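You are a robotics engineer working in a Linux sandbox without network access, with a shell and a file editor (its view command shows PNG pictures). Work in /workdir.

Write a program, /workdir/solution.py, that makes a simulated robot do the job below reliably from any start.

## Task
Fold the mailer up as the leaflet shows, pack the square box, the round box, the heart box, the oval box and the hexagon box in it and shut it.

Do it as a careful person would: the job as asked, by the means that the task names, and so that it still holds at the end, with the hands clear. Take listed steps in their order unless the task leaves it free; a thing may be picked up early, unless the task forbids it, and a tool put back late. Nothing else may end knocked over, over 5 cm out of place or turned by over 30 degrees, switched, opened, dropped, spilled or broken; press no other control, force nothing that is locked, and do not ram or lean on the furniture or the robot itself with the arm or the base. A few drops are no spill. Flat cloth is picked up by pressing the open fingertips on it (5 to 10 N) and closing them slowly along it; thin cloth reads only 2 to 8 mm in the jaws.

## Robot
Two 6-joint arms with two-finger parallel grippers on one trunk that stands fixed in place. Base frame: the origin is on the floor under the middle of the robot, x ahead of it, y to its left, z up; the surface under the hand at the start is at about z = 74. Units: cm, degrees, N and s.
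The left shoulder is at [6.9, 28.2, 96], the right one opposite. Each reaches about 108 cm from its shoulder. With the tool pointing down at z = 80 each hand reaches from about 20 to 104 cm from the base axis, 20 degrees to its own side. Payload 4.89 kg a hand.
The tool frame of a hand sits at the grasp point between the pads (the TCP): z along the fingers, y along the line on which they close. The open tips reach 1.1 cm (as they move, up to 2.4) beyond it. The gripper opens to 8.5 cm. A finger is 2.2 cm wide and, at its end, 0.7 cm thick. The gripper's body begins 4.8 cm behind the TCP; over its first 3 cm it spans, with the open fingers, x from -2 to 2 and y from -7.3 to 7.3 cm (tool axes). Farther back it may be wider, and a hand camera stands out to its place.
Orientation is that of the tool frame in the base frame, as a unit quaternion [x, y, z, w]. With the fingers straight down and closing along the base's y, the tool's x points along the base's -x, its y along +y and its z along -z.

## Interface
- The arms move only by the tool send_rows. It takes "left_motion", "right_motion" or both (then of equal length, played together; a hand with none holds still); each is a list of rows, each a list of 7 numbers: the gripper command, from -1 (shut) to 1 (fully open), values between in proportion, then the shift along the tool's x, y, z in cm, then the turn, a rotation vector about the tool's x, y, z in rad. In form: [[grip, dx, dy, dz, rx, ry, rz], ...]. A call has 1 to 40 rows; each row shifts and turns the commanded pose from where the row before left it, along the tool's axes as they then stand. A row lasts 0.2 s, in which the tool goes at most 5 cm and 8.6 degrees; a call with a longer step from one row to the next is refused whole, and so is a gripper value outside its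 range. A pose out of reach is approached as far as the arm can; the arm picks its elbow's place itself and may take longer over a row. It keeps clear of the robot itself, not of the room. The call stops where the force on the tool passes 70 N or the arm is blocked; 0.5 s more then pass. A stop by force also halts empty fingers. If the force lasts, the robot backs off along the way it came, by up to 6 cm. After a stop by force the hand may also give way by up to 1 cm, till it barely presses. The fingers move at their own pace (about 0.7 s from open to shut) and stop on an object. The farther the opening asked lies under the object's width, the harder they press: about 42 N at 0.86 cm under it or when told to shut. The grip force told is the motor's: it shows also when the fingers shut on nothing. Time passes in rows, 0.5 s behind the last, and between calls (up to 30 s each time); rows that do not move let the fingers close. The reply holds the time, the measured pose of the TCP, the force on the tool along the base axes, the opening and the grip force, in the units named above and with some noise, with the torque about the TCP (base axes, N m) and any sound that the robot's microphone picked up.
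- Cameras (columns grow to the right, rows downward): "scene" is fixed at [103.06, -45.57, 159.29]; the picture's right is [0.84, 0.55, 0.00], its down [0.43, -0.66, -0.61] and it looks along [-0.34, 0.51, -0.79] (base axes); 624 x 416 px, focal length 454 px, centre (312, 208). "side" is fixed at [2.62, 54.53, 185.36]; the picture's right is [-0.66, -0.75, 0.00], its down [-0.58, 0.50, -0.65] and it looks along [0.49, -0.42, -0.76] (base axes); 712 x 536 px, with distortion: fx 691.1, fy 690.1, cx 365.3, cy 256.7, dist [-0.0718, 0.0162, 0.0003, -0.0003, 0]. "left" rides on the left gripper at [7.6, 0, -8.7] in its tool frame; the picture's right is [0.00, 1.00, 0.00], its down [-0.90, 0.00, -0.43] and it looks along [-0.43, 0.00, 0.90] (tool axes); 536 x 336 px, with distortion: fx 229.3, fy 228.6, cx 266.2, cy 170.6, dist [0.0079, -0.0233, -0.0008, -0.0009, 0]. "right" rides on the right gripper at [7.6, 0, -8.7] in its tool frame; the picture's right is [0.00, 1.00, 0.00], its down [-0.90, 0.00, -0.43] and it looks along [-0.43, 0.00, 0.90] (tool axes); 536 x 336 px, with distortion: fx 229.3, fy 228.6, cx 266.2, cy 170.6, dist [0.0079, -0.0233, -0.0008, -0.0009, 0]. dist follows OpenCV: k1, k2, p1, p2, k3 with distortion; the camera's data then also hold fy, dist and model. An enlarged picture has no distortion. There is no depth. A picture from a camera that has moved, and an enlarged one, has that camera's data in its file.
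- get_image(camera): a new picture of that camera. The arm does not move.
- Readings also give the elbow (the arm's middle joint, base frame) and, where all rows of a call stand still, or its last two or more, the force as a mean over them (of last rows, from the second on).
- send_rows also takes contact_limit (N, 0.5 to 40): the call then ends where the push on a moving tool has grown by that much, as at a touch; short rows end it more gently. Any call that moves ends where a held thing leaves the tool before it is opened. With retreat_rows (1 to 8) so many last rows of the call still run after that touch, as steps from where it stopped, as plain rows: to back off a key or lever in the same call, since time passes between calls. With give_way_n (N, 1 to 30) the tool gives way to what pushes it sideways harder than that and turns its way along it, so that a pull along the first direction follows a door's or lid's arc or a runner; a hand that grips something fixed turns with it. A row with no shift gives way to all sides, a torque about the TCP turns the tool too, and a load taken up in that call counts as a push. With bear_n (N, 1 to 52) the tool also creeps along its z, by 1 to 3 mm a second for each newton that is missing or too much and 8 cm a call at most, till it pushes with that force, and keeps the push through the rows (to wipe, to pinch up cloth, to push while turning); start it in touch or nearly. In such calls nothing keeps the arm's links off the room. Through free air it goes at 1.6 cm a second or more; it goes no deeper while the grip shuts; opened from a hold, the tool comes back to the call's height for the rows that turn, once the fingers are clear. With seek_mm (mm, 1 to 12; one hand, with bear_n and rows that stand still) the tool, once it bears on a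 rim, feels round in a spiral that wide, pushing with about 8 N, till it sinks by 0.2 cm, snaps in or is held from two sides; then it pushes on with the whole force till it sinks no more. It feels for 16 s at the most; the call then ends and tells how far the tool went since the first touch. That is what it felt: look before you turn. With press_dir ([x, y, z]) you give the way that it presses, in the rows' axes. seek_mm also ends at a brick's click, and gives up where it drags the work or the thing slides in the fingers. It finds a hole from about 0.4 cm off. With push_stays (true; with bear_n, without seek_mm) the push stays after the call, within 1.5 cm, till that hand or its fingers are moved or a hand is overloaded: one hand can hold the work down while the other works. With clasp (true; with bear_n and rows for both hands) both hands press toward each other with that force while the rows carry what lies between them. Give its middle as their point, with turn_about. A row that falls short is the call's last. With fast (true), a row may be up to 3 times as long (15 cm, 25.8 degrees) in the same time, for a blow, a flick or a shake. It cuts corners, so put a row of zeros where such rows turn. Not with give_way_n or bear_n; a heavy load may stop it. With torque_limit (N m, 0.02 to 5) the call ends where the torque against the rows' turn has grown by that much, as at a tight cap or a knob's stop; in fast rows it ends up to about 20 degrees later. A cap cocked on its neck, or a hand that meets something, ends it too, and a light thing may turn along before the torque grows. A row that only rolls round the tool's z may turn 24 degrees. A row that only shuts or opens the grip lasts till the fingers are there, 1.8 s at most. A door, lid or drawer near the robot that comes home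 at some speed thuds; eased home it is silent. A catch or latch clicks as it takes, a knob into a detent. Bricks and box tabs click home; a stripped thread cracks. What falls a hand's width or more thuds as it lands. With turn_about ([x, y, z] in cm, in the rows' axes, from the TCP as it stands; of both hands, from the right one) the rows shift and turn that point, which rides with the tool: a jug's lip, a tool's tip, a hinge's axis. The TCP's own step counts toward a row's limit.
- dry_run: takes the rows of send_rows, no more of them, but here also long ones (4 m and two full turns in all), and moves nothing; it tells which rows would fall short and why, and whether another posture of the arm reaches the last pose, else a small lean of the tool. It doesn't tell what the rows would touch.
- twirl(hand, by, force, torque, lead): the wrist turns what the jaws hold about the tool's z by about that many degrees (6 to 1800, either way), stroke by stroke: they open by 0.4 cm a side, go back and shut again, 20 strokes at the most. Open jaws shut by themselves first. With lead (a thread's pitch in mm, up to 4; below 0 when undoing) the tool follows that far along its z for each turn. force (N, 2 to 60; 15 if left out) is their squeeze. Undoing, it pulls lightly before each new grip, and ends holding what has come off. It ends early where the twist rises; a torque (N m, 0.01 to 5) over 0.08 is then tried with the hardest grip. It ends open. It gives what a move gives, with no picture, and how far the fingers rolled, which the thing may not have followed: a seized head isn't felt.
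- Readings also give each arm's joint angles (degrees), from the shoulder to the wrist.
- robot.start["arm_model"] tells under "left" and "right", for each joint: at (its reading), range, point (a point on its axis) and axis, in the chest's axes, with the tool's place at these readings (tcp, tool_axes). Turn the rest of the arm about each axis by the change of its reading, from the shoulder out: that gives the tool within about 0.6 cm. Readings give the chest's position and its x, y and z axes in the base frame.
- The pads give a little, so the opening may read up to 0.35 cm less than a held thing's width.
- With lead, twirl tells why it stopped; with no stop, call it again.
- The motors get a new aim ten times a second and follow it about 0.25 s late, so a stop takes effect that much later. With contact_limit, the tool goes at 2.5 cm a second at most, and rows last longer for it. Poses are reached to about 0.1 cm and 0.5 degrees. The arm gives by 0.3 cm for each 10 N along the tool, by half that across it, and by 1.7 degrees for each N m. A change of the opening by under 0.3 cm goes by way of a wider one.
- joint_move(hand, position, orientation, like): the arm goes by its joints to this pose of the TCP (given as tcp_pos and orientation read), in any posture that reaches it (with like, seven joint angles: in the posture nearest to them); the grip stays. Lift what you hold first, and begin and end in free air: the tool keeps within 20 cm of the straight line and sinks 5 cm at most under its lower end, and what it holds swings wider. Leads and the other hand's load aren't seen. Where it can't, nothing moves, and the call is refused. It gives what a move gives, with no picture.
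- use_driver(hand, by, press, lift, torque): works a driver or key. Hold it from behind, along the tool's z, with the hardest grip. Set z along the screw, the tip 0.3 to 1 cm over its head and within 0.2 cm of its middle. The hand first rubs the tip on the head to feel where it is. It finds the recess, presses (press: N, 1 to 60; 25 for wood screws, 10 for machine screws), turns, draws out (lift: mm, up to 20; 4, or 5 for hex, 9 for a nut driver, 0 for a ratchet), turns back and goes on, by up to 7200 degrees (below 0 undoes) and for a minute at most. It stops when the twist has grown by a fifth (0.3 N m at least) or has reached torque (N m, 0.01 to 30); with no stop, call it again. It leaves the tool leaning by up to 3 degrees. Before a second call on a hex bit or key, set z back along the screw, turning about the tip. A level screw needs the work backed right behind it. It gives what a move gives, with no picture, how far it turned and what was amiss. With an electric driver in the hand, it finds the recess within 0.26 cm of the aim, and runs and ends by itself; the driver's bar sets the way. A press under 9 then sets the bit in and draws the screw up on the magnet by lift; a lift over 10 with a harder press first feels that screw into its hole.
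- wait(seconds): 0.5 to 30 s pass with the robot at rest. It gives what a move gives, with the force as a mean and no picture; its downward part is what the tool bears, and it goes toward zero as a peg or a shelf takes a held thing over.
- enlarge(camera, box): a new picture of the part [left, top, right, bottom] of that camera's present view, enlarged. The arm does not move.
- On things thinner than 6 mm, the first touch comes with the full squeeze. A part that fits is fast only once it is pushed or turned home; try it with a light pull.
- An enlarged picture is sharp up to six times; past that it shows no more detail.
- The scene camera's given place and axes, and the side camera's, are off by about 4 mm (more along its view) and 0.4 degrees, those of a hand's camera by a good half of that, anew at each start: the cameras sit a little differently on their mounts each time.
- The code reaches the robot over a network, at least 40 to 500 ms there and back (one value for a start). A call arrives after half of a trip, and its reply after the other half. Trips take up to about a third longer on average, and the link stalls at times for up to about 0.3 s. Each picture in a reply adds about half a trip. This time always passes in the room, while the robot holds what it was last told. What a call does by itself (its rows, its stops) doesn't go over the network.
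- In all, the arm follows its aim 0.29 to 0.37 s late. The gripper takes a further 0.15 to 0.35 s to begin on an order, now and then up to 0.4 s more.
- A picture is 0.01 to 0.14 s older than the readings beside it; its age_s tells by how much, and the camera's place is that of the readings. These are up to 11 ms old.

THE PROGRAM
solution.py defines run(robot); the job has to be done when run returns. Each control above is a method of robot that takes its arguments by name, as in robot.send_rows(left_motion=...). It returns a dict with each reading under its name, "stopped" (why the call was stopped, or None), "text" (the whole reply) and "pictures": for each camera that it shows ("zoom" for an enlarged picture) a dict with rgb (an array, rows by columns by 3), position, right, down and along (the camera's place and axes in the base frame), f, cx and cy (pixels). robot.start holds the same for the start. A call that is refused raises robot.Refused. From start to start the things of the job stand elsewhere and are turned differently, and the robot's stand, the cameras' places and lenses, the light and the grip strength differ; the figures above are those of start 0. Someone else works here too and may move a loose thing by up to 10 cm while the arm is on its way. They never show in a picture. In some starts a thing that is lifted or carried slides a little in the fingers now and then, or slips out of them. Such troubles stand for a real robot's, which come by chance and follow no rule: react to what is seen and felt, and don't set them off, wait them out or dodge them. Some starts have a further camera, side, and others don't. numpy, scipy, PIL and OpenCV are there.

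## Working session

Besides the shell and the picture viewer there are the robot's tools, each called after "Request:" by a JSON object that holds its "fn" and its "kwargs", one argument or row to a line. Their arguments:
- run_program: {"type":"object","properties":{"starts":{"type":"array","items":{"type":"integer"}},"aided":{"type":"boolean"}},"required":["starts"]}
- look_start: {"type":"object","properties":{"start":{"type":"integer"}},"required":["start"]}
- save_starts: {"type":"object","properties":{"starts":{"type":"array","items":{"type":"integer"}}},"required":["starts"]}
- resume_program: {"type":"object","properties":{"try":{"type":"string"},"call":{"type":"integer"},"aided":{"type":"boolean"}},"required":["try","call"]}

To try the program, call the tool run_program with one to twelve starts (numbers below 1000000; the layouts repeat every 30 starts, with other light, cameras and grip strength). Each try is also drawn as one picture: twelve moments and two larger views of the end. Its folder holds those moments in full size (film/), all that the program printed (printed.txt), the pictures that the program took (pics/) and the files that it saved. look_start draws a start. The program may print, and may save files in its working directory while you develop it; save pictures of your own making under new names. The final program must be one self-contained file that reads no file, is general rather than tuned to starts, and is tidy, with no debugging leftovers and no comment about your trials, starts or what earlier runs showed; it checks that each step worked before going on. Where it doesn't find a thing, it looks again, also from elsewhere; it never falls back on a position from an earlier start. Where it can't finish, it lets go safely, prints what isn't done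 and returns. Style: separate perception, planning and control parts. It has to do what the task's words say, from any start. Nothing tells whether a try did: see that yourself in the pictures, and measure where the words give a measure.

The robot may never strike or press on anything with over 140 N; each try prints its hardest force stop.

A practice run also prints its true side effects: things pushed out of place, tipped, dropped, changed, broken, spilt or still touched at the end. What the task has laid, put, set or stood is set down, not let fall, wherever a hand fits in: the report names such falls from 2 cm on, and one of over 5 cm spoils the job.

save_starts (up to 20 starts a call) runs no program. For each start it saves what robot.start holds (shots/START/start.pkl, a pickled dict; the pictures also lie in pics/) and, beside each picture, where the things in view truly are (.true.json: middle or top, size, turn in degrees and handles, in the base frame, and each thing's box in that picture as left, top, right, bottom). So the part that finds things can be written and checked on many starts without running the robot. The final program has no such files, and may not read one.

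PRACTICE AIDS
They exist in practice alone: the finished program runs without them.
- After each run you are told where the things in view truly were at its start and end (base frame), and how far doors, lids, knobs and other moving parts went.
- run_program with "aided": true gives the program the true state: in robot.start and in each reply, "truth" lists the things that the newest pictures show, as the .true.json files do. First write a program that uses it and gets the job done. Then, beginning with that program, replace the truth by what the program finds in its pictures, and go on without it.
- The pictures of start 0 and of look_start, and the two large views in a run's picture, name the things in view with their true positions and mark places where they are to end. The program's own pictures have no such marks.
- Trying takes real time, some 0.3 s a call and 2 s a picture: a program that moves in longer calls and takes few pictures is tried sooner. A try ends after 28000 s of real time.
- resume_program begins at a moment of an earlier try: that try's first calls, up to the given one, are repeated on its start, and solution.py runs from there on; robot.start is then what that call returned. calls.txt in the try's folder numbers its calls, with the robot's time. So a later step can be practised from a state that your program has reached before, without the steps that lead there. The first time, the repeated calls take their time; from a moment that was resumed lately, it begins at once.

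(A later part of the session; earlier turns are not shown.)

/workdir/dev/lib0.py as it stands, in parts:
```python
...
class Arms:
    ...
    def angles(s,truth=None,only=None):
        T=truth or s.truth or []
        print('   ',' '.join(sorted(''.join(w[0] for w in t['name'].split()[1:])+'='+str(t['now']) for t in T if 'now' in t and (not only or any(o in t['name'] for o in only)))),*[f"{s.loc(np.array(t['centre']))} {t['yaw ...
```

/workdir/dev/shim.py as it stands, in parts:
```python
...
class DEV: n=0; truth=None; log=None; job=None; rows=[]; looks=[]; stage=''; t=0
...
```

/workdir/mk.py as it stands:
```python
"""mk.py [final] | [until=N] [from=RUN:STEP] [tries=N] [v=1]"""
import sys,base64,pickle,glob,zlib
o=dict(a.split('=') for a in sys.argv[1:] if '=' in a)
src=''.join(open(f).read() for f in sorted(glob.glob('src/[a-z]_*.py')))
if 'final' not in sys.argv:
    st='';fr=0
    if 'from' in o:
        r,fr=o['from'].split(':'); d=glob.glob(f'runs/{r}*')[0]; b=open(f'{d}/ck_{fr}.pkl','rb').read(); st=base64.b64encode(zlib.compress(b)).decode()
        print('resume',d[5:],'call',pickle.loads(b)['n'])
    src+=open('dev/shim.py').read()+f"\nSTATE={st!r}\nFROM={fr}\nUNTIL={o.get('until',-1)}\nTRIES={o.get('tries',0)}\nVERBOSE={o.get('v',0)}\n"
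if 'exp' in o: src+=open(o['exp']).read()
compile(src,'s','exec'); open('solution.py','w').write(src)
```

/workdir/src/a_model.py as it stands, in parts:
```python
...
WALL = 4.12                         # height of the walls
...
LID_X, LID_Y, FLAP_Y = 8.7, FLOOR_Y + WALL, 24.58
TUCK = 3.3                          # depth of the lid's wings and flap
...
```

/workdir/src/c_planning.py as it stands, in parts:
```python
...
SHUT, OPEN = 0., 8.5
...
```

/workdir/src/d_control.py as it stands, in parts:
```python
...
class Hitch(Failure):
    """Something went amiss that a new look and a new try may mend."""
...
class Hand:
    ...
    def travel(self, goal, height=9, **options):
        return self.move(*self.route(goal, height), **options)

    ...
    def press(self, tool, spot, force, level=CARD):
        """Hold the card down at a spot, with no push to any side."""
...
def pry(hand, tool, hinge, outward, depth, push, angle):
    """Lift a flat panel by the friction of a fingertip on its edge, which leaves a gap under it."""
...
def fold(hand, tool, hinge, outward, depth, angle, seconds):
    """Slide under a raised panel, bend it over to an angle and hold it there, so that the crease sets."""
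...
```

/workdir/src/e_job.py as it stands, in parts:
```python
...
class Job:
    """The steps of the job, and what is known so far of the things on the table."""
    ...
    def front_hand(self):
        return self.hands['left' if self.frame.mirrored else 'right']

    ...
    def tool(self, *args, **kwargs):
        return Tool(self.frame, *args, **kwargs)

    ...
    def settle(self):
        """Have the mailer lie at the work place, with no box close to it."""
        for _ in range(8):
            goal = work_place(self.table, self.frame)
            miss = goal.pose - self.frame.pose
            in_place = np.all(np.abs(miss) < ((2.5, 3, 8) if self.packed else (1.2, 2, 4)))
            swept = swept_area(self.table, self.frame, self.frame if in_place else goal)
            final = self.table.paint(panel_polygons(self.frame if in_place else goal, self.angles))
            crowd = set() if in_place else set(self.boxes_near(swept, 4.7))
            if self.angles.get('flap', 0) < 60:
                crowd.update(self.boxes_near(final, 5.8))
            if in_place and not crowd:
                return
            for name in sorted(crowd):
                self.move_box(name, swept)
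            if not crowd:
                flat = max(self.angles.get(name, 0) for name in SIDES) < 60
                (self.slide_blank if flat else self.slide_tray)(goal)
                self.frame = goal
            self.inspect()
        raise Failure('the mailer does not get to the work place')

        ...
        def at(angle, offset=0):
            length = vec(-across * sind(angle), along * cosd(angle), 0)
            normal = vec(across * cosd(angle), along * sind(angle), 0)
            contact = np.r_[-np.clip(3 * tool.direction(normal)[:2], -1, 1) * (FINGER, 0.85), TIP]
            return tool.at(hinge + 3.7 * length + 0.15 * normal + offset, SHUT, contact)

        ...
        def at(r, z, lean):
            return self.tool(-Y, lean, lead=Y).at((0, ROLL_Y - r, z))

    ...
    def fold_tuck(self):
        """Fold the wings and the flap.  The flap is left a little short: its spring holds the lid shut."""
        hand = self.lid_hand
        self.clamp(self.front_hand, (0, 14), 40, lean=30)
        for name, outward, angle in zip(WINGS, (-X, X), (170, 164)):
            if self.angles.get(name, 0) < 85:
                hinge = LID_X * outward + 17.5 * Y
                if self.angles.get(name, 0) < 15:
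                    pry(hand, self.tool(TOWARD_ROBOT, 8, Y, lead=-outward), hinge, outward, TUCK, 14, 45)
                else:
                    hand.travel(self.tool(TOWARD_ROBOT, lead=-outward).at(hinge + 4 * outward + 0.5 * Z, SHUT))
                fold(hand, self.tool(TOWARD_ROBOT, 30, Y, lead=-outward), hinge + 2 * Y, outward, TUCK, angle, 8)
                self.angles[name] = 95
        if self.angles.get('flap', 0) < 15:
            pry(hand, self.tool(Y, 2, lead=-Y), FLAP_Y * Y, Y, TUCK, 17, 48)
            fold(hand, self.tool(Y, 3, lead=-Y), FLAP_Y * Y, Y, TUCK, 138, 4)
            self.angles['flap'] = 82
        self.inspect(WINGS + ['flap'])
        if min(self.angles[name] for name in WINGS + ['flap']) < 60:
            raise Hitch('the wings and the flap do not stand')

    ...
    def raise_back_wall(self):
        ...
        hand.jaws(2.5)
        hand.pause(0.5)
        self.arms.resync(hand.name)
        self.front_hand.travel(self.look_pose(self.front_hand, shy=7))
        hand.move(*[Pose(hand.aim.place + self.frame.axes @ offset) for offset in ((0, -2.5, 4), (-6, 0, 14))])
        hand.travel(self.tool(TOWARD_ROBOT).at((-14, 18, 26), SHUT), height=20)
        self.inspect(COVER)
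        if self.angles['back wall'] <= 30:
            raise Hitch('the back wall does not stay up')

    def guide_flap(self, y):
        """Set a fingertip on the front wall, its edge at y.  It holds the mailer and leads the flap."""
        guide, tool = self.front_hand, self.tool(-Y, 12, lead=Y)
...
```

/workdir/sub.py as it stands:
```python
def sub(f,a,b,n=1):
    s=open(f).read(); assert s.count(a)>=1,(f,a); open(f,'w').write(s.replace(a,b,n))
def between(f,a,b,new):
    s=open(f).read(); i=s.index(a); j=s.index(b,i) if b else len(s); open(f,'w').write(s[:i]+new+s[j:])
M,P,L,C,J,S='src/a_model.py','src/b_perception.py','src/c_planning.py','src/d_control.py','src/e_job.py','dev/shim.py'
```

```bash
cd /workdir && python3 - <<'E'
from sub import *
sub(J,'''        if self.angles.get('flap', 0) < 15:
            pry(hand, self.tool(Y, 2, lead=-Y), FLAP_Y * Y, Y, TUCK, 17, 48)
            fold(''','''        if self.angles.get('flap', 0) < 60:
            if self.angles.get('flap', 0) < 15:
                pry(hand, self.tool(Y, 2, lead=-Y), FLAP_Y * Y, Y, TUCK, 17, 48)
            else:
                hand.travel(self.tool(Y, 2, lead=-Y).at((0, FLAP_Y + 4, 0.5), SHUT))
            fold(''')
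E
python3 mk.py v=1 until=4; cat dev/x4.py | head -30; grep -n "watch" dev/x*.py | head
```

```text
EXP=1
# forced tray slides and forced drops
_wp=work_place; DEV.off=vec(0,0,0)
def work_place(t,f): g=_wp(t,f); return g.at(g.pose+DEV.off)
_pe=Job.persist
def pe(s,step,**k):
    DEV.off={'fold the ears in':vec(1.5,3,5),'fold the wings and the flap':vec(2,-3,-6),'pack the hexagon box':vec(3,4,9),'shut the lid':vec(3,-4,-9)}.get(step.title,vec(0,0,0))
    if DEV.off.any(): s.settle(); DEV.off=vec(0,0,0)
    return _pe(s,step,**k)
Job.persist=pe
dev/x2.py:3:def ci(s): DEV.watch=['fw','wt','iw']; _ci(s)
dev/x3.py:3:def sl(s): DEV.watch=['l','lf','bw']; _sl(s); DEV.watch=None
```

```bash
cd /workdir && for s in 48 40 46; do echo == $s; awk '/==== 3/{f=1} /==== 4/{f=0} f' runs/063_start$s/log.txt | tail -26 | cut -c1-200; done
```

```text
== 48
[163] 414 l1 p=[0.01 3.82 2.85] e=[0.26 0.28 1.32] F=[-2.16  6.32 26.1 ] o=0.01/33
[163] 414 r1 p=[-5.43 -6.02  4.7 ] e=[ 0.07 -0.02  0.09] F=[-0.54  1.08  2.8 ] o=3.38/1
[164] 415 r1 p=[-5.41 -6.08  4.63] e=[ 0.09 -0.08  0.02] F=[-0.73 -1.73  3.7 ] o=2.59/4
[165] 417 r7 p=[-5.65 -6.18  4.18] e=[ 0.46 -0.08  0.68] F=[-1.11 -2.25 -0.1 ] o=2.59/4 stopped in row 5 (right hand): the held thing left the tool; the commanded pose is now the measured one
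[166] 419 l6 p=[0.1  3.85 2.86] e=[0.35 0.3  1.33] F=[-2.38  4.31 25.3 ] o=0.01/32
[166] 419 r6 p=[-5.99 -6.09  3.88] e=[0.13 0.01 0.38] F=[ 1.13 -3.16  5.2 ] o=2.59/4
[167] 420 r1 p=[-6.15 -6.34  3.6 ] e=[-0.02  0.21  0.16] F=[1.88 3.08 1.6 ] o=2.55/2
[168] 421 r1 p=[-6.17 -6.89  3.54] e=[-0.05 -0.34  0.1 ] F=[ -1.17 -10.46   1.9 ] o=0.93/43
[169] 424 r7 p=[-6.17 -6.9   3.54] e=[-0.05 -0.02  0.  ] F=[-0.57 -3.13 -2.4 ] o=0.93/43
[170] 426 l10 p=[ 6.07 -5.95  8.08] e=[ 0.07 -0.07 -0.17] F=[ 0.09  0.2  -0.7 ] o=0.01/34
[171] 429 l6 p=[ 6.1  -5.9   6.92] e=[ 0.1  -0.01  0.45] F=[-3.27  1.77 11.6 ] o=0.01/33
[172] 430 l5 p=[ 6.09 -5.92  6.87] e=[ 0.09 -0.04  1.67] F=[-5.2   2.29 31.2 ] o=0.01/33
[173] 432 l3 p=[ 6.09 -5.97  6.85] e=[ 0.09 -0.09  2.1 ] F=[-8.36  3.76 36.5 ] o=0.01/33
[174] 434 l3 p=[ 6.1  -5.96  6.84] e=[ 0.1  -0.07  2.32] F=[-9.08  4.23 41.2 ] o=0.01/33
[175] 437 l0 p=[ 6.16 -5.87  6.59] e=[0.16 0.01 2.07] F=[-6.63  5.43 34.  ] o=0.01/33 heard: click, click
[175] 437 r11 p=[-5.97 -6.92  3.47] e=[ 0.15 -0.04 -0.07] F=[ 2.06 -1.52 -0.2 ] o=0.95/12 heard: click, click
[176] 439 l4 p=[ 6.14 -5.83  6.52] e=[0.14 0.06 2.87] F=[-8.12  5.27 50.3 ] o=0.01/33
[177] 440 l3 p=[ 6.13 -5.84  6.51] e=[0.13 0.05 3.06] F=[-6.76  6.33 52.5 ] o=0.01/33
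[178] 443 r11 p=[-5.98 -6.92  3.51] e=[ 0.14 -0.05 -0.03] F=[-0.1  0.1 -0.6] o=1.08/0
[179] 446 l8 p=[ 6.11 -2.13 12.24] e=[ 0.11  0.05 -0.01] F=[-0.22  0.59 -0.3 ] o=0.01/34
[180] 448 r1 p=[-5.93 -6.92  3.45] e=[ 0.19 -0.04 -0.09] F=[-0.42  0.58 -0.3 ] o=4.99/0
[181] 450 r3 p=[-5.99 -6.84 12.67] e=[0.14 0.03 0.13] F=[-0.08 -0.6  -0.1 ] o=4.99/0
[182] 454 l15 p=[-0.03 20.96 21.24] e=[-0.03 -0.04 -0.15] F=[-0.32  0.49 -0.2 ] o=8.52/0
[182] 454 r15 p=[-0.22 -4.98 21.58] e=[-0.22  0.02  0.19] F=[ 0.31 -0.29 -0.2 ] o=8.5/0
   FIT [183, 184] q=0.56 [73.96 -8.12 -2.85] d=[ 0.39  0.06 -0.51] {} | 
   FIT [183, 184] q=0.98 [73.96 -8.16 -2.85] d=[-0.   -0.04 -0.  ] {'front wall': 87} | 
== 40
[173] 429 r12 p=[  0.09 -18.32  12.1 ] e=[ 0.09 -0.17 -0.33] F=[ 0.3 -0.2 -0.7] o=0.01/21
[174] 433 r14 p=[ -5.54 -16.59  11.57] e=[-0.04 -0.15 -0.27] F=[ 0.39 -0.41 -0.1 ] o=3.37/0
[175] 434 r2 p=[ -5.53 -14.66   6.75] e=[-0.03 -0.22 -0.29] F=[-0.11 -0.8   0.3 ] o=3.37/0
[176] 443 r37 p=[-5.48 -5.63  4.65] e=[0.02 0.02 0.04] F=[-1.64  3.83  7.5 ] o=3.8/3
[177] 444 r1 p=[-5.46 -5.98  4.73] e=[0.04 0.02 0.12] F=[-0.33  4.61  8.7 ] o=3.78/4
[178] 446 r1 p=[-5.47 -6.06  4.76] e=[ 0.03 -0.06  0.15] F=[0.17 4.4  9.7 ] o=2.83/3
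[179] 448 r7 p=[-6.07 -6.22  3.45] e=[ 0.05 -0.12 -0.05] F=[0.77 4.29 7.9 ] o=2.63/2
[180] 449 r1 p=[-6.07 -6.37  3.43] e=[ 0.06  0.18 -0.01] F=[ 2.49 12.16  5.  ] o=2.81/7
[181] 451 r1 p=[-6.08 -6.52  3.52] e=[0.04 0.03 0.08] F=[2.02 8.07 7.8 ] o=1.95/25
[182] 453 r7 p=[-6.08 -6.95  3.52] e=[ 0.05 -0.07 -0.02] F=[1.68 5.28 6.1 ] o=0.93/26
[183] 456 l10 p=[ 6.01 -5.9   8.17] e=[ 0.01 -0.02 -0.08] F=[-0.79  0.71  0.4 ] o=0.0/21
[184] 458 l6 p=[ 6.1  -5.79  6.76] e=[0.1  0.09 0.25] F=[ 0.6  -0.31  5.4 ] o=0.0/16
[185] 460 l6 p=[ 6.12 -5.8   6.66] e=[0.12 0.08 1.67] F=[-8.23  4.83 27.9 ] o=0.0/16
[186] 461 l4 p=[ 6.13 -5.79  6.59] e=[0.13 0.09 2.19] F=[-10.04   3.85  36.8 ] o=0.0/16 heard: click, click
[187] 463 l3 p=[ 6.13 -5.81  6.57] e=[0.13 0.07 2.39] F=[-10.61   6.06  40.5 ] o=0.0/15
[188] 467 r11 p=[-6.   -7.08  3.37] e=[ 0.12 -0.2  -0.17] F=[-0.63 -1.69  0.5 ] o=0.96/7
[189] 468 l4 p=[ 6.15 -5.77  6.43] e=[0.15 0.11 2.96] F=[-10.61   6.16  49.7 ] o=0.0/16
[190] 471 r11 p=[-6.04 -7.07  3.41] e=[ 0.08 -0.19 -0.13] F=[-1.31 -0.48  0.2 ] o=1.11/0
[191] 474 l8 p=[ 6.11 -2.12 12.14] e=[ 0.11  0.06 -0.11] F=[ 0.4  -0.01  0.1 ] o=0.0/21
[192] 476 r1 p=[-6.04 -7.1   3.42] e=[ 0.08 -0.22 -0.12] F=[-0.11 -0.5   0.7 ] o=5.03/0
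[193] 478 r3 p=[-6.08 -7.12 12.25] e=[ 0.04 -0.24 -0.29] F=[0.71 0.39 0.4 ] o=5.03/0
[194] 481 l15 p=[ 0.13 21.06 21.34] e=[ 0.13  0.06 -0.05] F=[ 0.51  0.79 -0.7 ] o=8.5/0
[194] 481 r15 p=[-0.03 -5.24 21.03] e=[-0.03 -0.24 -0.36] F=[-0.31 -0.4  -0.6 ] o=8.5/0
   FIT [195, 196] q=0.55 [74.78 -9.6   0.76] d=[ 0.12 -0.1  -0.11] {} | 
   FIT [195, 196] q=0.98 [74.78 -9.67  0.8 ] d=[ 0.01 -0.06  0.03] {'front wall': 87} | 
   BOX 195 square box 0.76 [ 96.64 -25.67  12.07]
== 46
[154] 380 r1 p=[-5.36 -5.94  5.26] e=[0.14 0.06 0.65] F=[-2.08  1.27  4.9 ] o=3.56/1 stopped in row 1 (right hand): the held thing left the tool; the commanded pose is now the measured one
[155] 381 l1 p=[0.16 3.62 2.85] e=[0.33 0.07 1.18] F=[ 1.57  0.5  25.3 ] o=0.0/31
[155] 381 r1 p=[-5.35 -5.84  4.87] e=[0.15 0.16 0.26] F=[3.65 4.14 7.5 ] o=3.65/3
[156] 383 r1 p=[-5.36 -6.06  4.92] e=[ 0.14 -0.06  0.31] F=[ 2.23 -1.96 10.4 ] o=2.9/9
[157] 384 r7 p=[-5.61 -6.13  4.3 ] e=[ 0.5  -0.03  0.8 ] F=[ 1.    0.06 -1.7 ] o=2.52/2 stopped in row 4 (right hand): the held thing left the tool; the commanded pose is now the measured one
[158] 386 l6 p=[0.19 3.64 2.87] e=[0.35 0.1  1.2 ] F=[ 4.59  0.29 24.6 ] o=0.0/31
[158] 386 r6 p=[-6.05 -6.14  3.82] e=[ 0.06 -0.04  0.32] F=[ 1.39 -1.42  3.5 ] o=2.52/2
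[159] 387 r1 p=[-6.14 -6.36  3.65] e=[-0.01  0.19  0.21] F=[2.57 3.67 1.  ] o=2.43/2
[160] 388 r1 p=[-6.19 -6.82  3.6 ] e=[-0.06 -0.27  0.16] F=[-1.46 -8.61  2.8 ] o=0.97/40
[161] 391 r7 p=[-6.2  -6.85  3.6 ] e=[-0.07  0.03  0.06] F=[-2.69  1.33 -1.4 ] o=0.93/41
[162] 393 l10 p=[ 6.02 -5.82  8.17] e=[ 0.02  0.06 -0.08] F=[-0.11  0.09 -0.3 ] o=0.0/32
[163] 395 l6 p=[ 5.96 -5.86  6.94] e=[-0.04  0.02  0.46] F=[ 0.72 -1.96  9.7 ] o=0.0/31
[164] 397 l5 p=[ 5.99 -5.89  6.89] e=[-0.01 -0.01  1.75] F=[-8.43  1.87 32.3 ] o=0.0/30
[165] 398 l3 p=[ 6.   -5.94  6.88] e=[-0.   -0.06  2.15] F=[-11.24   3.4   39.9 ] o=0.0/31
[166] 401 l0 p=[ 6.06 -5.87  6.63] e=[0.06 0.02 1.9 ] F=[-8.27  3.99 34.6 ] o=0.0/31 heard: click, click
[166] 401 r11 p=[-5.99 -6.92  3.52] e=[ 0.13 -0.04 -0.02] F=[ 2.63 -0.34 -0.6 ] o=0.96/8 heard: click, click
[167] 403 l4 p=[ 6.09 -5.83  6.5 ] e=[0.09 0.05 2.62] F=[-11.15   6.81  48.8 ] o=0.0/31
[168] 404 l3 p=[ 6.1  -5.83  6.5 ] e=[0.1  0.05 2.87] F=[-11.89   5.76  52.4 ] o=0.0/31
[169] 408 r11 p=[-5.99 -6.94  3.51] e=[ 0.13 -0.06 -0.03] F=[0.27 0.42 0.5 ] o=1.11/0
[170] 410 l8 p=[ 6.   -2.18 12.07] e=[ 0.   -0.   -0.18] F=[-0.76 -0.65  0.6 ] o=0.0/33
[171] 412 r1 p=[-6.01 -6.93  3.5 ] e=[ 0.11 -0.05 -0.04] F=[ 0.76  0.65 -0.4 ] o=5.01/0
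[172] 413 r3 p=[-6.23 -6.88 12.7 ] e=[-0.1  -0.01  0.16] F=[-0.68 -0.34  0.5 ] o=5.01/0
[173] 417 l15 p=[-0.03 20.95 21.21] e=[-0.03 -0.05 -0.18] F=[0.98 0.36 1.1 ] o=8.54/0
[173] 417 r15 p=[-0.06 -5.09 21.55] e=[-0.06 -0.09  0.16] F=[ 0.85 -0.75 -0.4 ] o=8.54/0
   FIT [174, 175] q=0.38 [69.83 -8.74 -3.78] d=[ 0.47  0.04 -0.18] {} | 
   FIT [174, 175] q=0.97 [69.83 -8.8  -3.77] d=[ 0.   -0.06  0.02] {'front wall': 87} | 
```

```bash
cd /workdir && cat > dev/x7.py <<'E'
EXP=1
_lk=Job.lock_front_wall
def lk(s): DEV.watch=['fw','wt','iw']; _lk(s); DEV.watch=None
Job.lock_front_wall=lk
E
python3 mk.py v=1 exp=dev/x7.py
```

```text
(no output)
```

Request:
{"fn": "run_program", "kwargs": {
  "starts": [48,43],
  "aided": true
}}

```text
start 48: the program ran to its end; ended at 925 s after 365 calls; force stops 0; side effects: none; picture: runs/064_start48/film.png
truly, at the start (base frame, cm): mailer middle [82.4, -11.0, 74.1], turned -7.0 degrees; square box middle [97.7, -34.3, 75.5], turned -85.0 degrees; mailer inside top [82.5, -10.9, 74.3], turned -7.0 degrees; round box middle [70.6, 22.8, 75.5], turned 37.0 degrees; heart box middle [76.5, -37.8, 75.3], turned 111.0 degrees; oval box middle [84.9, 35.5, 75.4], turned -177.0 degrees; hexagon box middle [89.3, -37.4, 75.5], turned 101.0 degrees; mailer inner wall middle [80.7, -24.9, 74.1], turned to 0.0 degrees (shut 90.0, open 0.0); mailer left lid wing middle [74.5, 8.3, 74.1], turned to 0.0 degrees (shut 90.0, open 0.0); mailer left front ear middle [70.2, -19.0, 74.1], turned to -0.0 degrees (shut 90.0, open 0.0); mailer left back ear middle [72.5, -0.6, 74.1], turned to 0.0 degrees (shut 90.0, open 0.0); mailer wall top middle [81.0, -22.6, 74.1], turned to -0.0 degrees (shut 90.0, open 0.0);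 mailer front wall middle [81.3, -20.2, 74.1], turned to -0.0 degrees (shut 90.0, open 0.0); mailer left side middle [71.3, -9.7, 74.1], turned to 0.0 degrees (shut 90.0, open 0.0); mailer lid middle [84.6, 6.8, 74.1], turned to 0.0 degrees (shut 90.0, open 0.0); mailer lid flap middle [85.6, 15.0, 74.1], turned to 0.0 degrees (shut 90.0, open 0.0)
truly, at the end (base frame, cm): mailer middle [74.0, -8.3, 74.1], turned -2.0 degrees; square box middle [79.2, -10.7, 75.8], turned -92.0 degrees; mailer inside top [74.0, -8.1, 74.3], turned -2.0 degrees; round box middle [68.4, -10.1, 75.8], turned 38.0 degrees; heart box middle [75.1, -4.3, 75.6], turned -139.0 degrees; oval box middle [74.2, -10.8, 75.7], turned 176.0 degrees; hexagon box middle [69.2, -4.9, 75.8], turned -152.0 degrees; mailer wall top middle [73.7, -15.2, 78.3], turned to 83.9 degrees (shut 90.0, open 0.0); mailer left front ear middle [67.1, -14.9, 76.2], turned to 89.5 degrees (shut 90.0, open 0.0); mailer front wall middle [73.7, -15.5, 76.2], turned to 89.3 degrees (shut 90.0, open 0.0); mailer inner wall middle [73.7, -14.8, 76.3], turned to 95.1 degrees (shut 90.0, open 0.0); mailer lid flap middle [73.7, -14.3, 76.4], turned to 85.4 degrees (shut 90.0, open 0.0); mailer right front ear middle [80.3, -15.4, 76.2], turned to 89.5 degrees (shut 90.0, open 0.0); mailer left side middle [64.8, -7.9, 76.2], turned to 89.5 degrees (shut 90.0, open 0.0); mailer left lid wing middle [65.4, -7.5, 76.6], turned to 93.3 degrees (shut 90.0, open 0.0); mailer lid middle [74.0, -7.6, 78.1], turned to 94.1 degrees (shut 90.0, open 0.0)
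truly, parts that move: mailer inner wall turns from 90 (shut) to 0 (open) degrees: 0 at the start, -0.1 to 123.1 on the way, 95.1 at the end; mailer left lid wing turns from 90 (shut) to 0 (open) degrees: 0 at the start, 0 to 166.5 on the way, 93.3 at the end; mailer left front ear turns from 90 (shut) to 0 (open) degrees: -0 at the start, -43.3 to 142.4 on the way, 89.5 at the end; mailer left back ear turns from 90 (shut) to 0 (open) degrees: 0 at the start, -43.3 to 138.4 on the way, 83.5 at the end; mailer wall top turns from 90 (shut) to 0 (open) degrees: -0 at the start, -0 to 95.5 on the way, 83.9 at the end; mailer front wall turns from 90 (shut) to 0 (open) degrees: -0 at the start, -0 to 90.7 on the way, 89.3 at the end; mailer left side turns from 90 (shut) to 0 (open) degrees: 0 at the start, -0.1 to 150 on the way, 89.5 at the end; mailer lid turns from 90 (shut) to 0 (open) degrees: 0 at the start, -18.9 to 94.1 on the way, 94.1 at the end
0 find the things: call 24 t=53 fw=0 iw=0 lf=0 lfe=0 llw=0 ls=0 rfe=0 wt=0 dM=[-0.   -0.14] 0.1
1 raise the sides: call 86 t=207 fw=0 iw=0 l=0 lf=0 lfe=-21 ls=89 rfe=-13 rs=87 wt=0 dM=[ 0.02 -0.17] -0.3
2 fold the ears in: call 120 t=310 fw=0 iw=0 l=0 lf=0 lfe=82 ls=84 rfe=80 rs=86 wt=0 dM=[ 0.05 -0.14] -0.3
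3 fold the front wall over: call 192 t=462 fw=89 iw=85 l=0 lf=0 lfe=90 ls=90 rfe=90 rs=90 wt=95 dM=[-0.01 -0.15] 0.2
4 fold the wings and the flap: call 240 t=587 fw=89 iw=86 l=0 lf=77 lfe=90 llw=100 rfe=90 rlw=96 wt=93 dM=[ 0.05 -0.18] -0.3
5 pack the square box: call 255 t=625 bw=0 fw=89 iw=86 lbe=79 ls=90 rbe=76 rfe=90 rs=90 wt=93 dM=[-0.07 -0.3 ] 0.5
6 pack the round box: call 270 t=659 bw=0 fw=89 iw=86 lbe=79 ls=90 rbe=76 rfe=90 rs=90 wt=93 dM=[-0.18 -0.29] 0.5
7 pack the heart box: call 285 t=694 bw=0 fw=89 iw=86 lbe=79 ls=90 rbe=76 rfe=90 rs=90 wt=93 dM=[-0.2 -0.2] 0.2
8 pack the oval box: call 300 t=728 bw=0 fw=89 iw=86 lbe=79 ls=90 rbe=76 rfe=90 rs=90 wt=93 dM=[-0.05 -0.24] -0.4
9 pack the hexagon box: call 315 t=764 bw=0 fw=89 iw=86 lbe=79 ls=90 rbe=76 rfe=90 rs=90 wt=93 dM=[-0.1 -0.2] 0.4
10 raise the back wall: call 337 t=831 fw=89 iw=95 l=0 lf=77 lfe=90 llw=93 rfe=90 rlw=96 wt=84 dM=[-0.02 -0.06] -0.4
11 shut the lid: call 364 t=917 fw=89 iw=95 l=94 lf=85 lfe=90 llw=93 rfe=90 rlw=96 wt=84 dM=[-0.06 -0.11] 0.1
cpu 51 t 924.4

start 43: the program ran to its end; ended at 955 s after 359 calls; force stops 0; side effects: none; picture: runs/064_start43/film.png
truly, at the start (base frame, cm): mailer middle [79.0, 5.8, 74.1], turned -172.0 degrees; square box middle [73.1, -29.5, 75.5], turned -125.0 degrees; mailer inside top [79.0, 5.6, 74.3], turned -172.0 degrees; round box middle [73.4, 32.4, 75.5], turned -131.0 degrees; heart box middle [108.9, -18.6, 75.3], turned 116.0 degrees; oval box middle [99.7, 27.6, 75.4], turned -62.0 degrees; hexagon box middle [81.9, -32.9, 75.5], turned -91.0 degrees; mailer right front ear middle [66.7, 13.6, 74.1], turned to -0.0 degrees (shut 90.0, open 0.0); mailer right side middle [67.9, 4.3, 74.1], turned to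 0.0 degrees (shut 90.0, open 0.0); mailer right lid wing middle [71.3, -13.6, 74.1], turned to 0.0 degrees (shut 90.0, open 0.0); mailer inner wall middle [77.2, 19.6, 74.1], turned to 0.0 degrees (shut 90.0, open 0.0); mailer lid flap middle [82.4, -20.2, 74.1], turned to 0.0 degrees (shut 90.0, open 0.0); mailer wall top middle [77.5, 17.3, 74.1], turned to -0.0 degrees (shut 90.0, open 0.0); mailer front wall middle [77.8, 14.9, 74.1], turned to -0.0 degrees (shut 90.0, open 0.0); mailer lid middle [81.4, -12.0, 74.1], turned to 0.0 degrees (shut 90.0, open 0.0); mailer right back ear middle [69.1, -4.8, 74.1], turned to 0.0 degrees (shut 90.0, open 0.0)
truly, at the end (base frame, cm): mailer middle [74.3, 8.9, 74.1], turned -179.0 degrees; square box middle [79.5, 11.3, 75.8], turned -89.0 degrees; mailer inside top [74.3, 8.8, 74.3], turned -179.0 degrees; round box middle [68.7, 11.2, 75.8], turned -125.0 degrees; heart box middle [75.1, 6.6, 75.6], turned -134.0 degrees; oval box middle [74.1, 11.7, 75.7], turned 0.0 degrees; hexagon box middle [69.6, 5.8, 75.8], turned 31.0 degrees; mailer right front ear middle [67.5, 15.6, 76.2], turned to 89.5 degrees (shut 90.0, open 0.0); mailer wall top middle [74.1, 15.8, 78.3], turned to 88.4 degrees (shut 90.0, open 0.0); mailer front wall middle [74.1, 16.1, 76.2], turned to 89.3 degrees (shut 90.0, open 0.0); mailer inner wall middle [74.1, 15.4, 76.3], turned to 90.6 degrees (shut 90.0, open 0.0); mailer lid flap middle [74.1, 15.0, 76.6], turned to 86.3 degrees (shut 90.0, open 0.0); mailer left front ear middle [80.7, 15.9, 76.2], turned to 89.5 degrees (shut 90.0, open 0.0); mailer right side middle [65.1, 8.7, 76.2], turned to 89.4 degrees (shut 90.0, open 0.0); mailer right lid wing middle [65.7, 8.3, 76.7],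 turned to 94.8 degrees (shut 90.0, open 0.0); mailer lid middle [74.3, 8.2, 78.3], turned to 93.0 degrees (shut 90.0, open 0.0)
truly, parts that move: mailer right front ear turns from 90 (shut) to 0 (open) degrees: -0 at the start, -60.2 to 143.1 on the way, 89.5 at the end; mailer right side turns from 90 (shut) to 0 (open) degrees: 0 at the start, 0 to 154.8 on the way, 89.4 at the end; mailer right lid wing turns from 90 (shut) to 0 (open) degrees: 0 at the start, 0 to 167.2 on the way, 94.8 at the end; mailer inner wall turns from 90 (shut) to 0 (open) degrees: 0 at the start, -0.1 to 108.8 on the way, 90.6 at the end; mailer lid flap turns from 90 (shut) to 0 (open) degrees: 0 at the start, 0 to 132.7 on the way, 86.3 at the end; mailer wall top turns from 90 (shut) to 0 (open) degrees: -0 at the start, -0 to 97.9 on the way, 88.4 at the end; mailer front wall turns from 90 (shut) to 0 (open) degrees: -0 at the start, -0 to 90.1 on the way, 89.3 at the end; mailer lid turns from 90 (shut) to 0 (open) degrees: 0 at the start, -26 to 93 on the way, 93 at the end
0 find the things: call 24 t=56 fw=0 iw=0 l=0 lf=0 lfe=0 rfe=0 rlw=0 wt=0 dM=[-0.07  0.17] 0.4
1 raise the sides: call 69 t=180 fw=0 iw=0 l=0 lf=0 lfe=-22 ls=89 rfe=-33 rs=92 wt=0 dM=[-0.11  0.15] -0.2
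2 fold the ears in: call 102 t=285 fw=0 iw=0 l=0 lf=0 lfe=80 ls=83 rfe=82 rs=87 wt=0 dM=[-0.05  0.04] -0.3
3 fold the front wall over: call 175 t=444 fw=89 iw=85 l=0 lf=0 lfe=90 ls=90 rfe=90 rs=90 wt=95 dM=[-0.05  0.07] 0.4
4 fold the wings and the flap: call 221 t=572 fw=89 iw=85 l=0 lf=77 lfe=90 llw=94 rfe=90 rlw=100 wt=94 dM=[-0.07  0.04] -0.2
5 pack the square box: call 236 t=613 bw=0 fw=89 iw=85 lbe=79 lfe=90 ls=90 rbe=78 rs=90 wt=94 dM=[-0.12  0.03] 0.8
6 pack the round box: call 253 t=650 bw=0 fw=89 iw=85 lbe=79 lfe=90 ls=90 rbe=78 rs=90 wt=94 dM=[-0.07  0.08] -0.5
7 pack the heart box: call 279 t=715 bw=0 fw=89 iw=85 lbe=79 lfe=90 ls=90 rbe=78 rs=90 wt=94 dM=[-0.12  0.03] 0.9
8 pack the oval box: call 294 t=751 bw=0 fw=89 iw=85 lbe=79 lfe=90 ls=90 rbe=78 rs=90 wt=94 dM=[-0.09  0.08] 0.3
9 pack the hexagon box: call 309 t=789 bw=0 fw=89 iw=85 lbe=79 lfe=90 ls=90 rbe=78 rs=90 wt=94 dM=[-0.11  0.04] 0.8
10 raise the back wall: call 331 t=858 fw=89 iw=91 l=-5 lf=77 lfe=90 llw=94 rfe=90 rlw=95 wt=88 dM=[-0.13  0.03] 0.1
11 shut the lid: call 358 t=947 fw=89 iw=91 l=93 lf=86 lfe=90 llw=94 rfe=90 rlw=95 wt=88 dM=[-0.02  0.01] -0.3
cpu 49 t 954.7
```

```bash
cd /workdir && cat > dev/x7.py <<'E'
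EXP=1
_lk=Job.raise_back_wall
def lk(s): DEV.watch=['wt','iw']; _lk(s)
Job.raise_back_wall=lk
E
python3 mk.py v=1 exp=dev/x7.py from=064_start48:10
```

```text
resume 064_start48 call 315
```

Request:
{"fn": "resume_program", "kwargs": {
  "try": "064_start48",
  "call": 315,
  "aided": true
}}

```text
start 48: the program ran to its end; ended at 954 s after 105 calls; force stops 1, the hardest at 78 N; side effects: none; picture: runs/065_start48/film.png
truly, at the start (base frame, cm): mailer middle [82.4, -11.0, 74.1], turned -7.0 degrees; square box middle [97.7, -34.3, 75.5], turned -85.0 degrees; mailer inside top [82.5, -10.9, 74.3], turned -7.0 degrees; round box middle [70.6, 22.8, 75.5], turned 37.0 degrees; heart box middle [76.5, -37.8, 75.3], turned 111.0 degrees; oval box middle [84.9, 35.5, 75.4], turned -177.0 degrees; hexagon box middle [89.3, -37.4, 75.5], turned 101.0 degrees; mailer inner wall middle [80.7, -24.9, 74.1], turned to 0.0 degrees (shut 90.0, open 0.0); mailer left lid wing middle [74.5, 8.3, 74.1], turned to 0.0 degrees (shut 90.0, open 0.0); mailer left front ear middle [70.2, -19.0, 74.1], turned to -0.0 degrees (shut 90.0, open 0.0); mailer left back ear middle [72.5, -0.6, 74.1], turned to 0.0 degrees (shut 90.0, open 0.0); mailer wall top middle [81.0, -22.6, 74.1], turned to -0.0 degrees (shut 90.0, open 0.0); mailer front wall middle [81.3, -20.2, 74.1], turned to -0.0 degrees (shut 90.0, open 0.0); mailer left side middle [71.3, -9.7, 74.1], turned to 0.0 degrees (shut 90.0, open 0.0); mailer lid middle [84.6, 6.8, 74.1], turned to 0.0 degrees (shut 90.0, open 0.0); mailer lid flap middle [85.6, 15.0, 74.1], turned to 0.0 degrees (shut 90.0, open 0.0)
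truly, at the end (base frame, cm): mailer middle [73.2, -8.5, 74.1], turned -2.0 degrees; square box middle [97.7, -34.3, 75.5], turned -85.0 degrees; mailer inside top [73.2, -8.3, 74.3], turned -2.0 degrees; round box middle [67.9, -10.1, 75.8], turned 37.0 degrees; heart box middle [74.2, -4.8, 75.6], turned -139.0 degrees; oval box middle [73.8, -10.8, 75.7], turned 177.0 degrees; hexagon box middle [89.3, -37.4, 75.5], turned 101.0 degrees; mailer wall top middle [73.0, -15.3, 78.3], turned to 85.0 degrees (shut 90.0, open 0.0); mailer inner wall middle [73.0, -14.9, 76.3], turned to 93.9 degrees (shut 90.0, open 0.0); mailer front wall middle [73.0, -15.6, 76.2], turned to 89.3 degrees (shut 90.0, open 0.0); mailer left front ear middle [66.4, -15.1, 76.3], turned to 89.5 degrees (shut 90.0, open 0.0); mailer left side middle [64.0, -8.1, 76.2], turned to 88.7 degrees (shut 90.0, open 0.0); mailer right front ear middle [79.6, -15.5, 76.3], turned to 89.5 degrees (shut 90.0, open 0.0); mailer lid middle [73.8, 9.5, 74.2], turned to -0.0 degrees (shut 90.0, open 0.0); mailer lid flap middle [74.1, 17.7, 74.2], turned to 0.1 degrees (shut 90.0, open 0.0); mailer left lid wing middle [63.6, 10.1, 74.2], turned to 0.5 degrees (shut 90.0, open 0.0)
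truly, parts that move: mailer inner wall turns from 90 (shut) to 0 (open) degrees: 0 at the start, -0.2 to 122.3 on the way, 93.9 at the end; mailer left lid wing turns from 90 (shut) to 0 (open) degrees: 0 at the start, 0 to 0.6 on the way, 0.5 at the end; mailer left front ear turns from 90 (shut) to 0 (open) degrees: -0 at the start, -30.2 to 137.5 on the way, 89.5 at the end; mailer left back ear turns from 90 (shut) to 0 (open) degrees: 0 at the start, -30.1 to 143.4 on the way, 81.9 at the end; mailer wall top turns from 90 (shut) to 0 (open) degrees: -0 at the start, -0 to 85.3 on the way, 85 at the end; mailer front wall turns from 90 (shut) to 0 (open) degrees: -0 at the start, -0.1 to 90.7 on the way, 89.3 at the end; mailer left side turns from 90 (shut) to 0 (open) degrees: 0 at the start, 0 to 147 on the way, 88.7 at the end; mailer lid turns from 90 (shut) to 0 (open) degrees: 0 at the start, -0.2 to 0.2 on the way, -0 at the end
  !! [332] raise the back wall: the mailer has moved
FAILED in raise the back wall call 419 Failure('the mailer is not to be seen')
cpu 71 t 952.8
```

```bash
cd /workdir && python3 mk.py exp=dev/x7.py
```

```text
(no output)
```

Request:
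{"fn": "run_program", "kwargs": {
  "starts": [48],
  "aided": true
}}

```text
start 48: the program ran to its end; ended at 927 s after 412 calls; force stops 0; side effects: none; picture: runs/066_start48/film.png
truly, at the start (base frame, cm): mailer middle [82.4, -11.0, 74.1], turned -7.0 degrees; square box middle [97.7, -34.3, 75.5], turned -85.0 degrees; mailer inside top [82.5, -10.9, 74.3], turned -7.0 degrees; round box middle [70.6, 22.8, 75.5], turned 37.0 degrees; heart box middle [76.5, -37.8, 75.3], turned 111.0 degrees; oval box middle [84.9, 35.5, 75.4], turned -177.0 degrees; hexagon box middle [89.3, -37.4, 75.5], turned 101.0 degrees; mailer inner wall middle [80.7, -24.9, 74.1], turned to 0.0 degrees (shut 90.0, open 0.0); mailer left lid wing middle [74.5, 8.3, 74.1], turned to 0.0 degrees (shut 90.0, open 0.0); mailer left front ear middle [70.2, -19.0, 74.1], turned to -0.0 degrees (shut 90.0, open 0.0); mailer left back ear middle [72.5, -0.6, 74.1], turned to 0.0 degrees (shut 90.0, open 0.0); mailer wall top middle [81.0, -22.6, 74.1], turned to -0.0 degrees (shut 90.0, open 0.0); mailer front wall middle [81.3, -20.2, 74.1], turned to -0.0 degrees (shut 90.0, open 0.0); mailer left side middle [71.3, -9.7, 74.1], turned to 0.0 degrees (shut 90.0, open 0.0); mailer lid middle [84.6, 6.8, 74.1], turned to 0.0 degrees (shut 90.0, open 0.0); mailer lid flap middle [85.6, 15.0, 74.1], turned to 0.0 degrees (shut 90.0, open 0.0)
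truly, at the end (base frame, cm): mailer middle [73.6, -8.9, 74.1], turned -1.0 degrees; square box middle [79.1, -11.3, 75.8], turned -91.0 degrees; mailer inside top [73.6, -8.8, 74.3], turned -1.0 degrees; round box middle [67.7, -11.1, 75.8], turned 35.0 degrees; heart box middle [74.3, -5.3, 75.6], turned -138.0 degrees; oval box middle [73.6, -11.6, 75.7], turned 178.0 degrees; hexagon box middle [68.8, -5.9, 75.8], turned -151.0 degrees; mailer wall top middle [73.5, -15.8, 78.3], turned to 83.6 degrees (shut 90.0, open 0.0); mailer front wall middle [73.5, -16.1, 76.2], turned to 89.3 degrees (shut 90.0, open 0.0); mailer inner wall middle [73.5, -15.4, 76.3], turned to 95.3 degrees (shut 90.0, open 0.0); mailer lid flap middle [73.5, -15.0, 76.8], turned to 86.7 degrees (shut 90.0, open 0.0); mailer left side middle [64.4, -8.8, 76.2], turned to 89.4 degrees (shut 90.0, open 0.0); mailer left lid wing middle [65.0, -8.3, 76.8], turned to 92.9 degrees (shut 90.0, open 0.0); mailer lid middle [73.6, -8.2, 78.3], turned to 92.5 degrees (shut 90.0, open 0.0)
truly, parts that move: mailer inner wall turns from 90 (shut) to 0 (open) degrees: 0 at the start, -0.1 to 120.5 on the way, 95.3 at the end; mailer left lid wing turns from 90 (shut) to 0 (open) degrees: 0 at the start, 0 to 167.4 on the way, 92.9 at the end; mailer left front ear turns from 90 (shut) to 0 (open) degrees: -0 at the start, -36 to 142.3 on the way, 89.5 at the end; mailer left back ear turns from 90 (shut) to 0 (open) degrees: 0 at the start, -36 to 134.3 on the way, 82.8 at the end; mailer wall top turns from 90 (shut) to 0 (open) degrees: -0 at the start, -0 to 95.4 on the way, 83.6 at the end; mailer front wall turns from 90 (shut) to 0 (open) degrees: -0 at the start, -0 to 90.6 on the way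, 89.3 at the end; mailer left side turns from 90 (shut) to 0 (open) degrees: 0 at the start, -1.3 to 148.3 on the way, 89.4 at the end; mailer lid turns from 90 (shut) to 0 (open) degrees: 0 at the start, -14.4 to 92.5 on the way, 92.5 at the end
11 shut the lid: call 410 t=920 fw=89 iw=95 l=92 lf=87 llw=93 ls=89 rlw=95 rs=89 wt=84 dM=[ 0.03 -0.04] 0.1
cpu 41 t 926.8
```

```bash
cd /workdir && awk '/==== 10/{f=1} f' runs/066_start48/log.txt | cut -c1-110 | paste -sd' ' | sed 's/ \[\([0-9][0-9][0-9]\)\] /\n[\1] /g; s/  */ /g; s/e=\[[^]]*\]//g' | cut -c1-150
```

```text
==== 10 raise the back wall (call 305)
[306] 754 l14 p=[ 0.09 24.45 21.32]  F=[-0.22 0.49 0.2 ] o=8.53/0 W wt=93 iw=86 [-0.11 -0.12 0.1 ] 0.1
[308] 758 r18 p=[5.63 3.77 8.73]  F=[-0.76 -1.13 0.3 ] o=0.0/35 W wt=93 iw=86 [-0.11 -0.12 0.1 ] 0.1
[310] 762 r10 p=[5.68 3.7 4. ]  F=[-0.17 -0.71 -0.5 ] o=0.0/35 W wt=93 iw=86 [-0.11 -0.12 0.1 ] 0.1
[312] 764 r5 p=[5.76 3.78 2.94]  F=[-0.98 -0.54 12. ] o=0.0/34 W wt=93 iw=86 [-0.11 -0.12 0.1 ] 0.1
[314] 766 r3 p=[5.83 3.78 2.9 ]  F=[-3.19 -0.42 26.5 ] o=0.0/32 W wt=93 iw=86 [-0.11 -0.12 0.1 ] 0.1
[316] 767 r3 p=[5.85 3.79 2.88]  F=[-2.97 -0.91 35.7 ] o=0.0/32 W wt=93 iw=86 [-0.11 -0.12 0.1 ] 0.1 FIT
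[318] q=0.88 [73.32 -8.53 -1.4 ] d=[-0.2 0.06 0.75] {} | bw=0 fw=89 iw=86 lbe=77 rbe=78 rfe=90 rlw=9 BOX 318 round box 0.65 [ 66.91 -12.44 5.07] [-0.5
[319] 776 l25 p=[-8.4 18.96 10.89]  F=[-0.69 -0.32 0. ] o=2.51/0 W wt=93 iw=86 [ 0.09 -0.17 0.1 ] -0.6
[321] 777 l1 p=[-8.27 17.51 7.27]  F=[ 0.42 -0.69 -0.4 ] o=2.51/0 W wt=93 iw=86 [ 0.09 -0.17 0.1 ] -0.6
[324] 780 l9 p=[-8.39 15.93 3.39]  F=[ 0.5 0.11 -1.5 ] o=2.51/0 W wt=93 iw=86 [ 0.09 -0.17 0.1 ] -0.6
[326] 783 l1 p=[-8.29 15.94 3.48]  F=[ 2.33 -1.24 0.6 ] o=0.35/38 W wt=93 iw=86 [ 0.09 -0.17 0.1 ] -0.6
[328] 792 l40 p=[-8.39 6.27 10.09]  F=[-4.29 7.6 3.9 ] o=0.41/39
[328] 792 r0 p=[6.25 3.36 2.84]  F=[ 0.27 -7. 34.1 ] o=0.0/32 W iw=95 [ 0.41 -0.86 0.2 ] 3.4
[333] 801 l36 p=[-8.37 6.22 10.09]  F=[-2.74 5.73 2. ] o=0.41/38 W iw=95 [ 0.51 -0.86 0.2 ] 3.4
[338] 805 l8 p=[-8.29 9.35 9. ]  F=[ 2.25 -2.05 1.2 ] o=0.37/38 W iw=95 [ 0.19 -0.37 0.2 ] 0.4
[343] 808 l1 p=[-8.42 9.4 8.88]  F=[ 0.52 -0.89 0.3 ] o=2.49/0 W wt=84 iw=95 [ 0.29 -0.36 0.1 ] 0.4
[345] 809 l3 p=[-8.43 9.45 8.85]  F=[-0.2 -0.2 1. ] o=2.49/0 W wt=84 iw=95 [ 0.29 -0.36 0.1 ] 0.4
[347] 812 r10 p=[ -0.17 -11.7 21.55]  F=[-0.49 -0.51 -0.4 ] o=8.53/0 W wt=84 [ 0.19 -0.37 0.1 ] 0.4
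[352] 816 l5 p=[-14.38 9.09 22.83]  F=[-0.5 -0.11 -0.1 ] o=2.49/0 W wt=84 iw=95 [ 0.19 -0.37 0.1 ] 0.4
[354] 820 l14 p=[-14.01 17.78 28.68]  F=[-0.32 0.99 0.5 ] o=0.0/34 W wt=84 iw=95 [ 0.19 -0.37 0.1 ] 0.4
[356] 825 l15 p=[-0.1 21.05 21.56]  F=[ 0.6 0.01 -0.8 ] o=8.52/0
[356] 825 r15 p=[-0.07 -4.97 21.27]  F=[ 0.7 -0.18 0.2 ] o=8.53/0 W wt=84 iw=95 [ 0.19 -0.37 0.1 ] 0.4 FIT [358, 359] q=0.80 [73.62 -8.84 -0.06] d=[ 0
[360] 831 r6 p=[ 0.1 -8.35 7.73]  F=[-0.3 -0.5 0.2] o=0.02/34 W wt=84 iw=95 [-0.11 -0.09 0.1 ] -0.7
[362] 833 r2 p=[ 0.11 -8.31 7.72]  F=[-1. -0.51 -0.7 ] o=0.02/34 W wt=84 iw=95 [-0.11 -0.09 0.1 ] -0.7
[364] 835 r2 p=[-0.04 -8.44 7.72]  F=[-0.1 0.2 0.5] o=0.02/34 W wt=84 iw=95 [-0.11 -0.09 0.1 ] -0.7
[366] 836 r3 p=[-0.09 -8.34 7.13]  F=[0.7 0.2 0.5] o=0.02/34 W wt=84 iw=95 [-0.11 -0.09 0.1 ] -0.7
[368] 838 r4 p=[-0.1 -8.36 6.58]  F=[-1.8 -0.31 6.6 ] o=0.02/33 W wt=84 iw=95 [-0.11 -0.09 0.1 ] -0.7
[370] 842 l8 p=[ 0.03 29.21 23.63]  F=[-0.39 -1. 0.9 ] o=0.0/32 W wt=84 iw=95 [-0.11 -0.09 0.1 ] -0.7
[372] 844 l6 p=[ 0.21 24.97 8.95]  F=[0.7 0.7 0.1] o=0.0/32 W wt=84 iw=95 [-0.11 -0.09 0.1 ] -0.7
[374] 854 l37 p=[ 0.03 1.67 11.17]  F=[-0.2 0.2 1. ] o=0.0/33 W wt=84 iw=95 [-0.11 -0.09 0.1 ] -0.7
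[376] 856 l4 p=[ 0.01 0.9 10.02]  F=[0.39 1.1 1.1 ] o=0.0/33 W wt=84 iw=95 [-0.11 -0.09 0.1 ] -0.7
[378] 858 l4 p=[-0. 0.61 9.41]  F=[0.39 1.4 2.7 ] o=0.0/33 W wt=84 iw=95 [-0.11 -0.09 0.1 ] -0.7
[380] 859 r2 p=[-0.11 -8.4 7.11]  F=[ 0.2 -0.5 -0.9] o=0.02/34 W wt=84 iw=95 [-0.11 -0.09 0.1 ] -0.7
[382] 861 r4 p=[-0.22 -7.4 7.19]  F=[-0.39 -1.5 -0.9 ] o=0.02/34 W wt=84 iw=95 [-0.11 -0.09 0.1 ] -0.7
[384] 863 r4 p=[-0.19 -7.35 6.78]  F=[-2.49 -1.01 9.3 ] o=0.02/33 W wt=84 iw=95 [-0.11 -0.09 0.1 ] -0.7
[386] 865 l4 p=[0.08 0.3 8.61]  F=[-1.9 0.79 2.7 ] o=0.0/33 W wt=84 iw=95 [-0.11 -0.09 0.1 ] -0.7
[388] 867 l3 p=[0.1 0.27 8.25]  F=[-1.61 1.29 4.6 ] o=0.0/33 W wt=84 iw=95 [-0.11 -0.09 0.1 ] -0.7
[390] 869 l3 p=[0.1 0.28 8.07]  F=[-1.53 5.49 10. ] o=0.0/33 W wt=84 iw=95 [-0.01 -0.09 0.1 ] -0.7
[392] 872 l0 p=[0.11 0.09 7.63]  F=[-0.01 1.2 1.6 ] o=0.0/33
[392] 872 r8 p=[ -0.15 -15.49 12.27]  F=[-1.1 -0.41 0.6 ] o=0.02/34 W wt=84 iw=95 [-0.01 -0.09 0.1 ] -0.7
[394] 873 l3 p=[0.18 0.04 7.05]  F=[-0.5 0.2 1.1] o=0.0/32 W wt=84 iw=95 [-0.01 -0.09 0.1 ] -0.7
[396] 875 l3 p=[0.18 0. 6.61]  F=[0.6 0. 2.3] o=0.0/33 W wt=84 iw=95 [-0.01 -0.09 0.1 ] -0.7
[398] 877 l3 p=[0.17 0.01 6.56]  F=[1.3 0.81 7.9 ] o=0.0/32 W wt=84 iw=95 [-0.01 -0.09 0.1 ] -0.7
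[400] 879 l4 p=[0.2 0. 6.53]  F=[-4.22 3.18 20.9 ] o=0.0/32 W wt=84 iw=95 [-0.01 -0.09 0.1 ] -0.7
[403] 913 l12 p=[0.05 0.28 8.26]  F=[ 0. -0.9 -0.6] o=0.0/32 W wt=84 iw=95 [-0.01 -0.09 0.1 ] -0.7
[405] 916 l11 p=[-0.15 13.99 23.58]  F=[-0.7 -0.4 -0.2] o=0.0/32 W wt=84 iw=95 [-0.01 -0.09 0.1 ] -0.7
[407] 920 l9 p=[ 0.12 20.92 21.71]  F=[-0.5 0.7 0. ] o=8.49/0
[407] 920 r9 p=[-0.05 -4.92 21.51]  F=[-0. 0.6 -1.4] o=8.53/0 W wt=84 iw=95 [-0.01 -0.09 0.1 ] -0.7 FIT [409, 410] q=0.99 [73.56 -8.83 -1.1 ] d=[-0.04
[411] 927 l15 p=[-12.37 50.66 26.03]  F=[0.19 0.4 0.1 ] o=8.49/0
[411] 927 r15 p=[-10.99 -33.44 26.08]  F=[-0.3 0.09 0.6 ] o=8.53/0 W wt=84 iw=95 [ 0.03 -0.04 0.1 ] 0.1 cpu 41 t 926.8
```

```bash
cd /workdir && python3 - <<'E'
from sub import *
sub(J,'''            raise Hitch('the back wall does not stay up')
''','''            raise Hitch('the back wall does not stay up')
        # The pull on the lid eases the front wall's tabs in their slots; press them home again.
        self.front_hand.press(self.tool(-Y, -15), (0, -5.8), 35, WALL + 0.1)
''')
E
python3 mk.py
```

```text
(no output)
```

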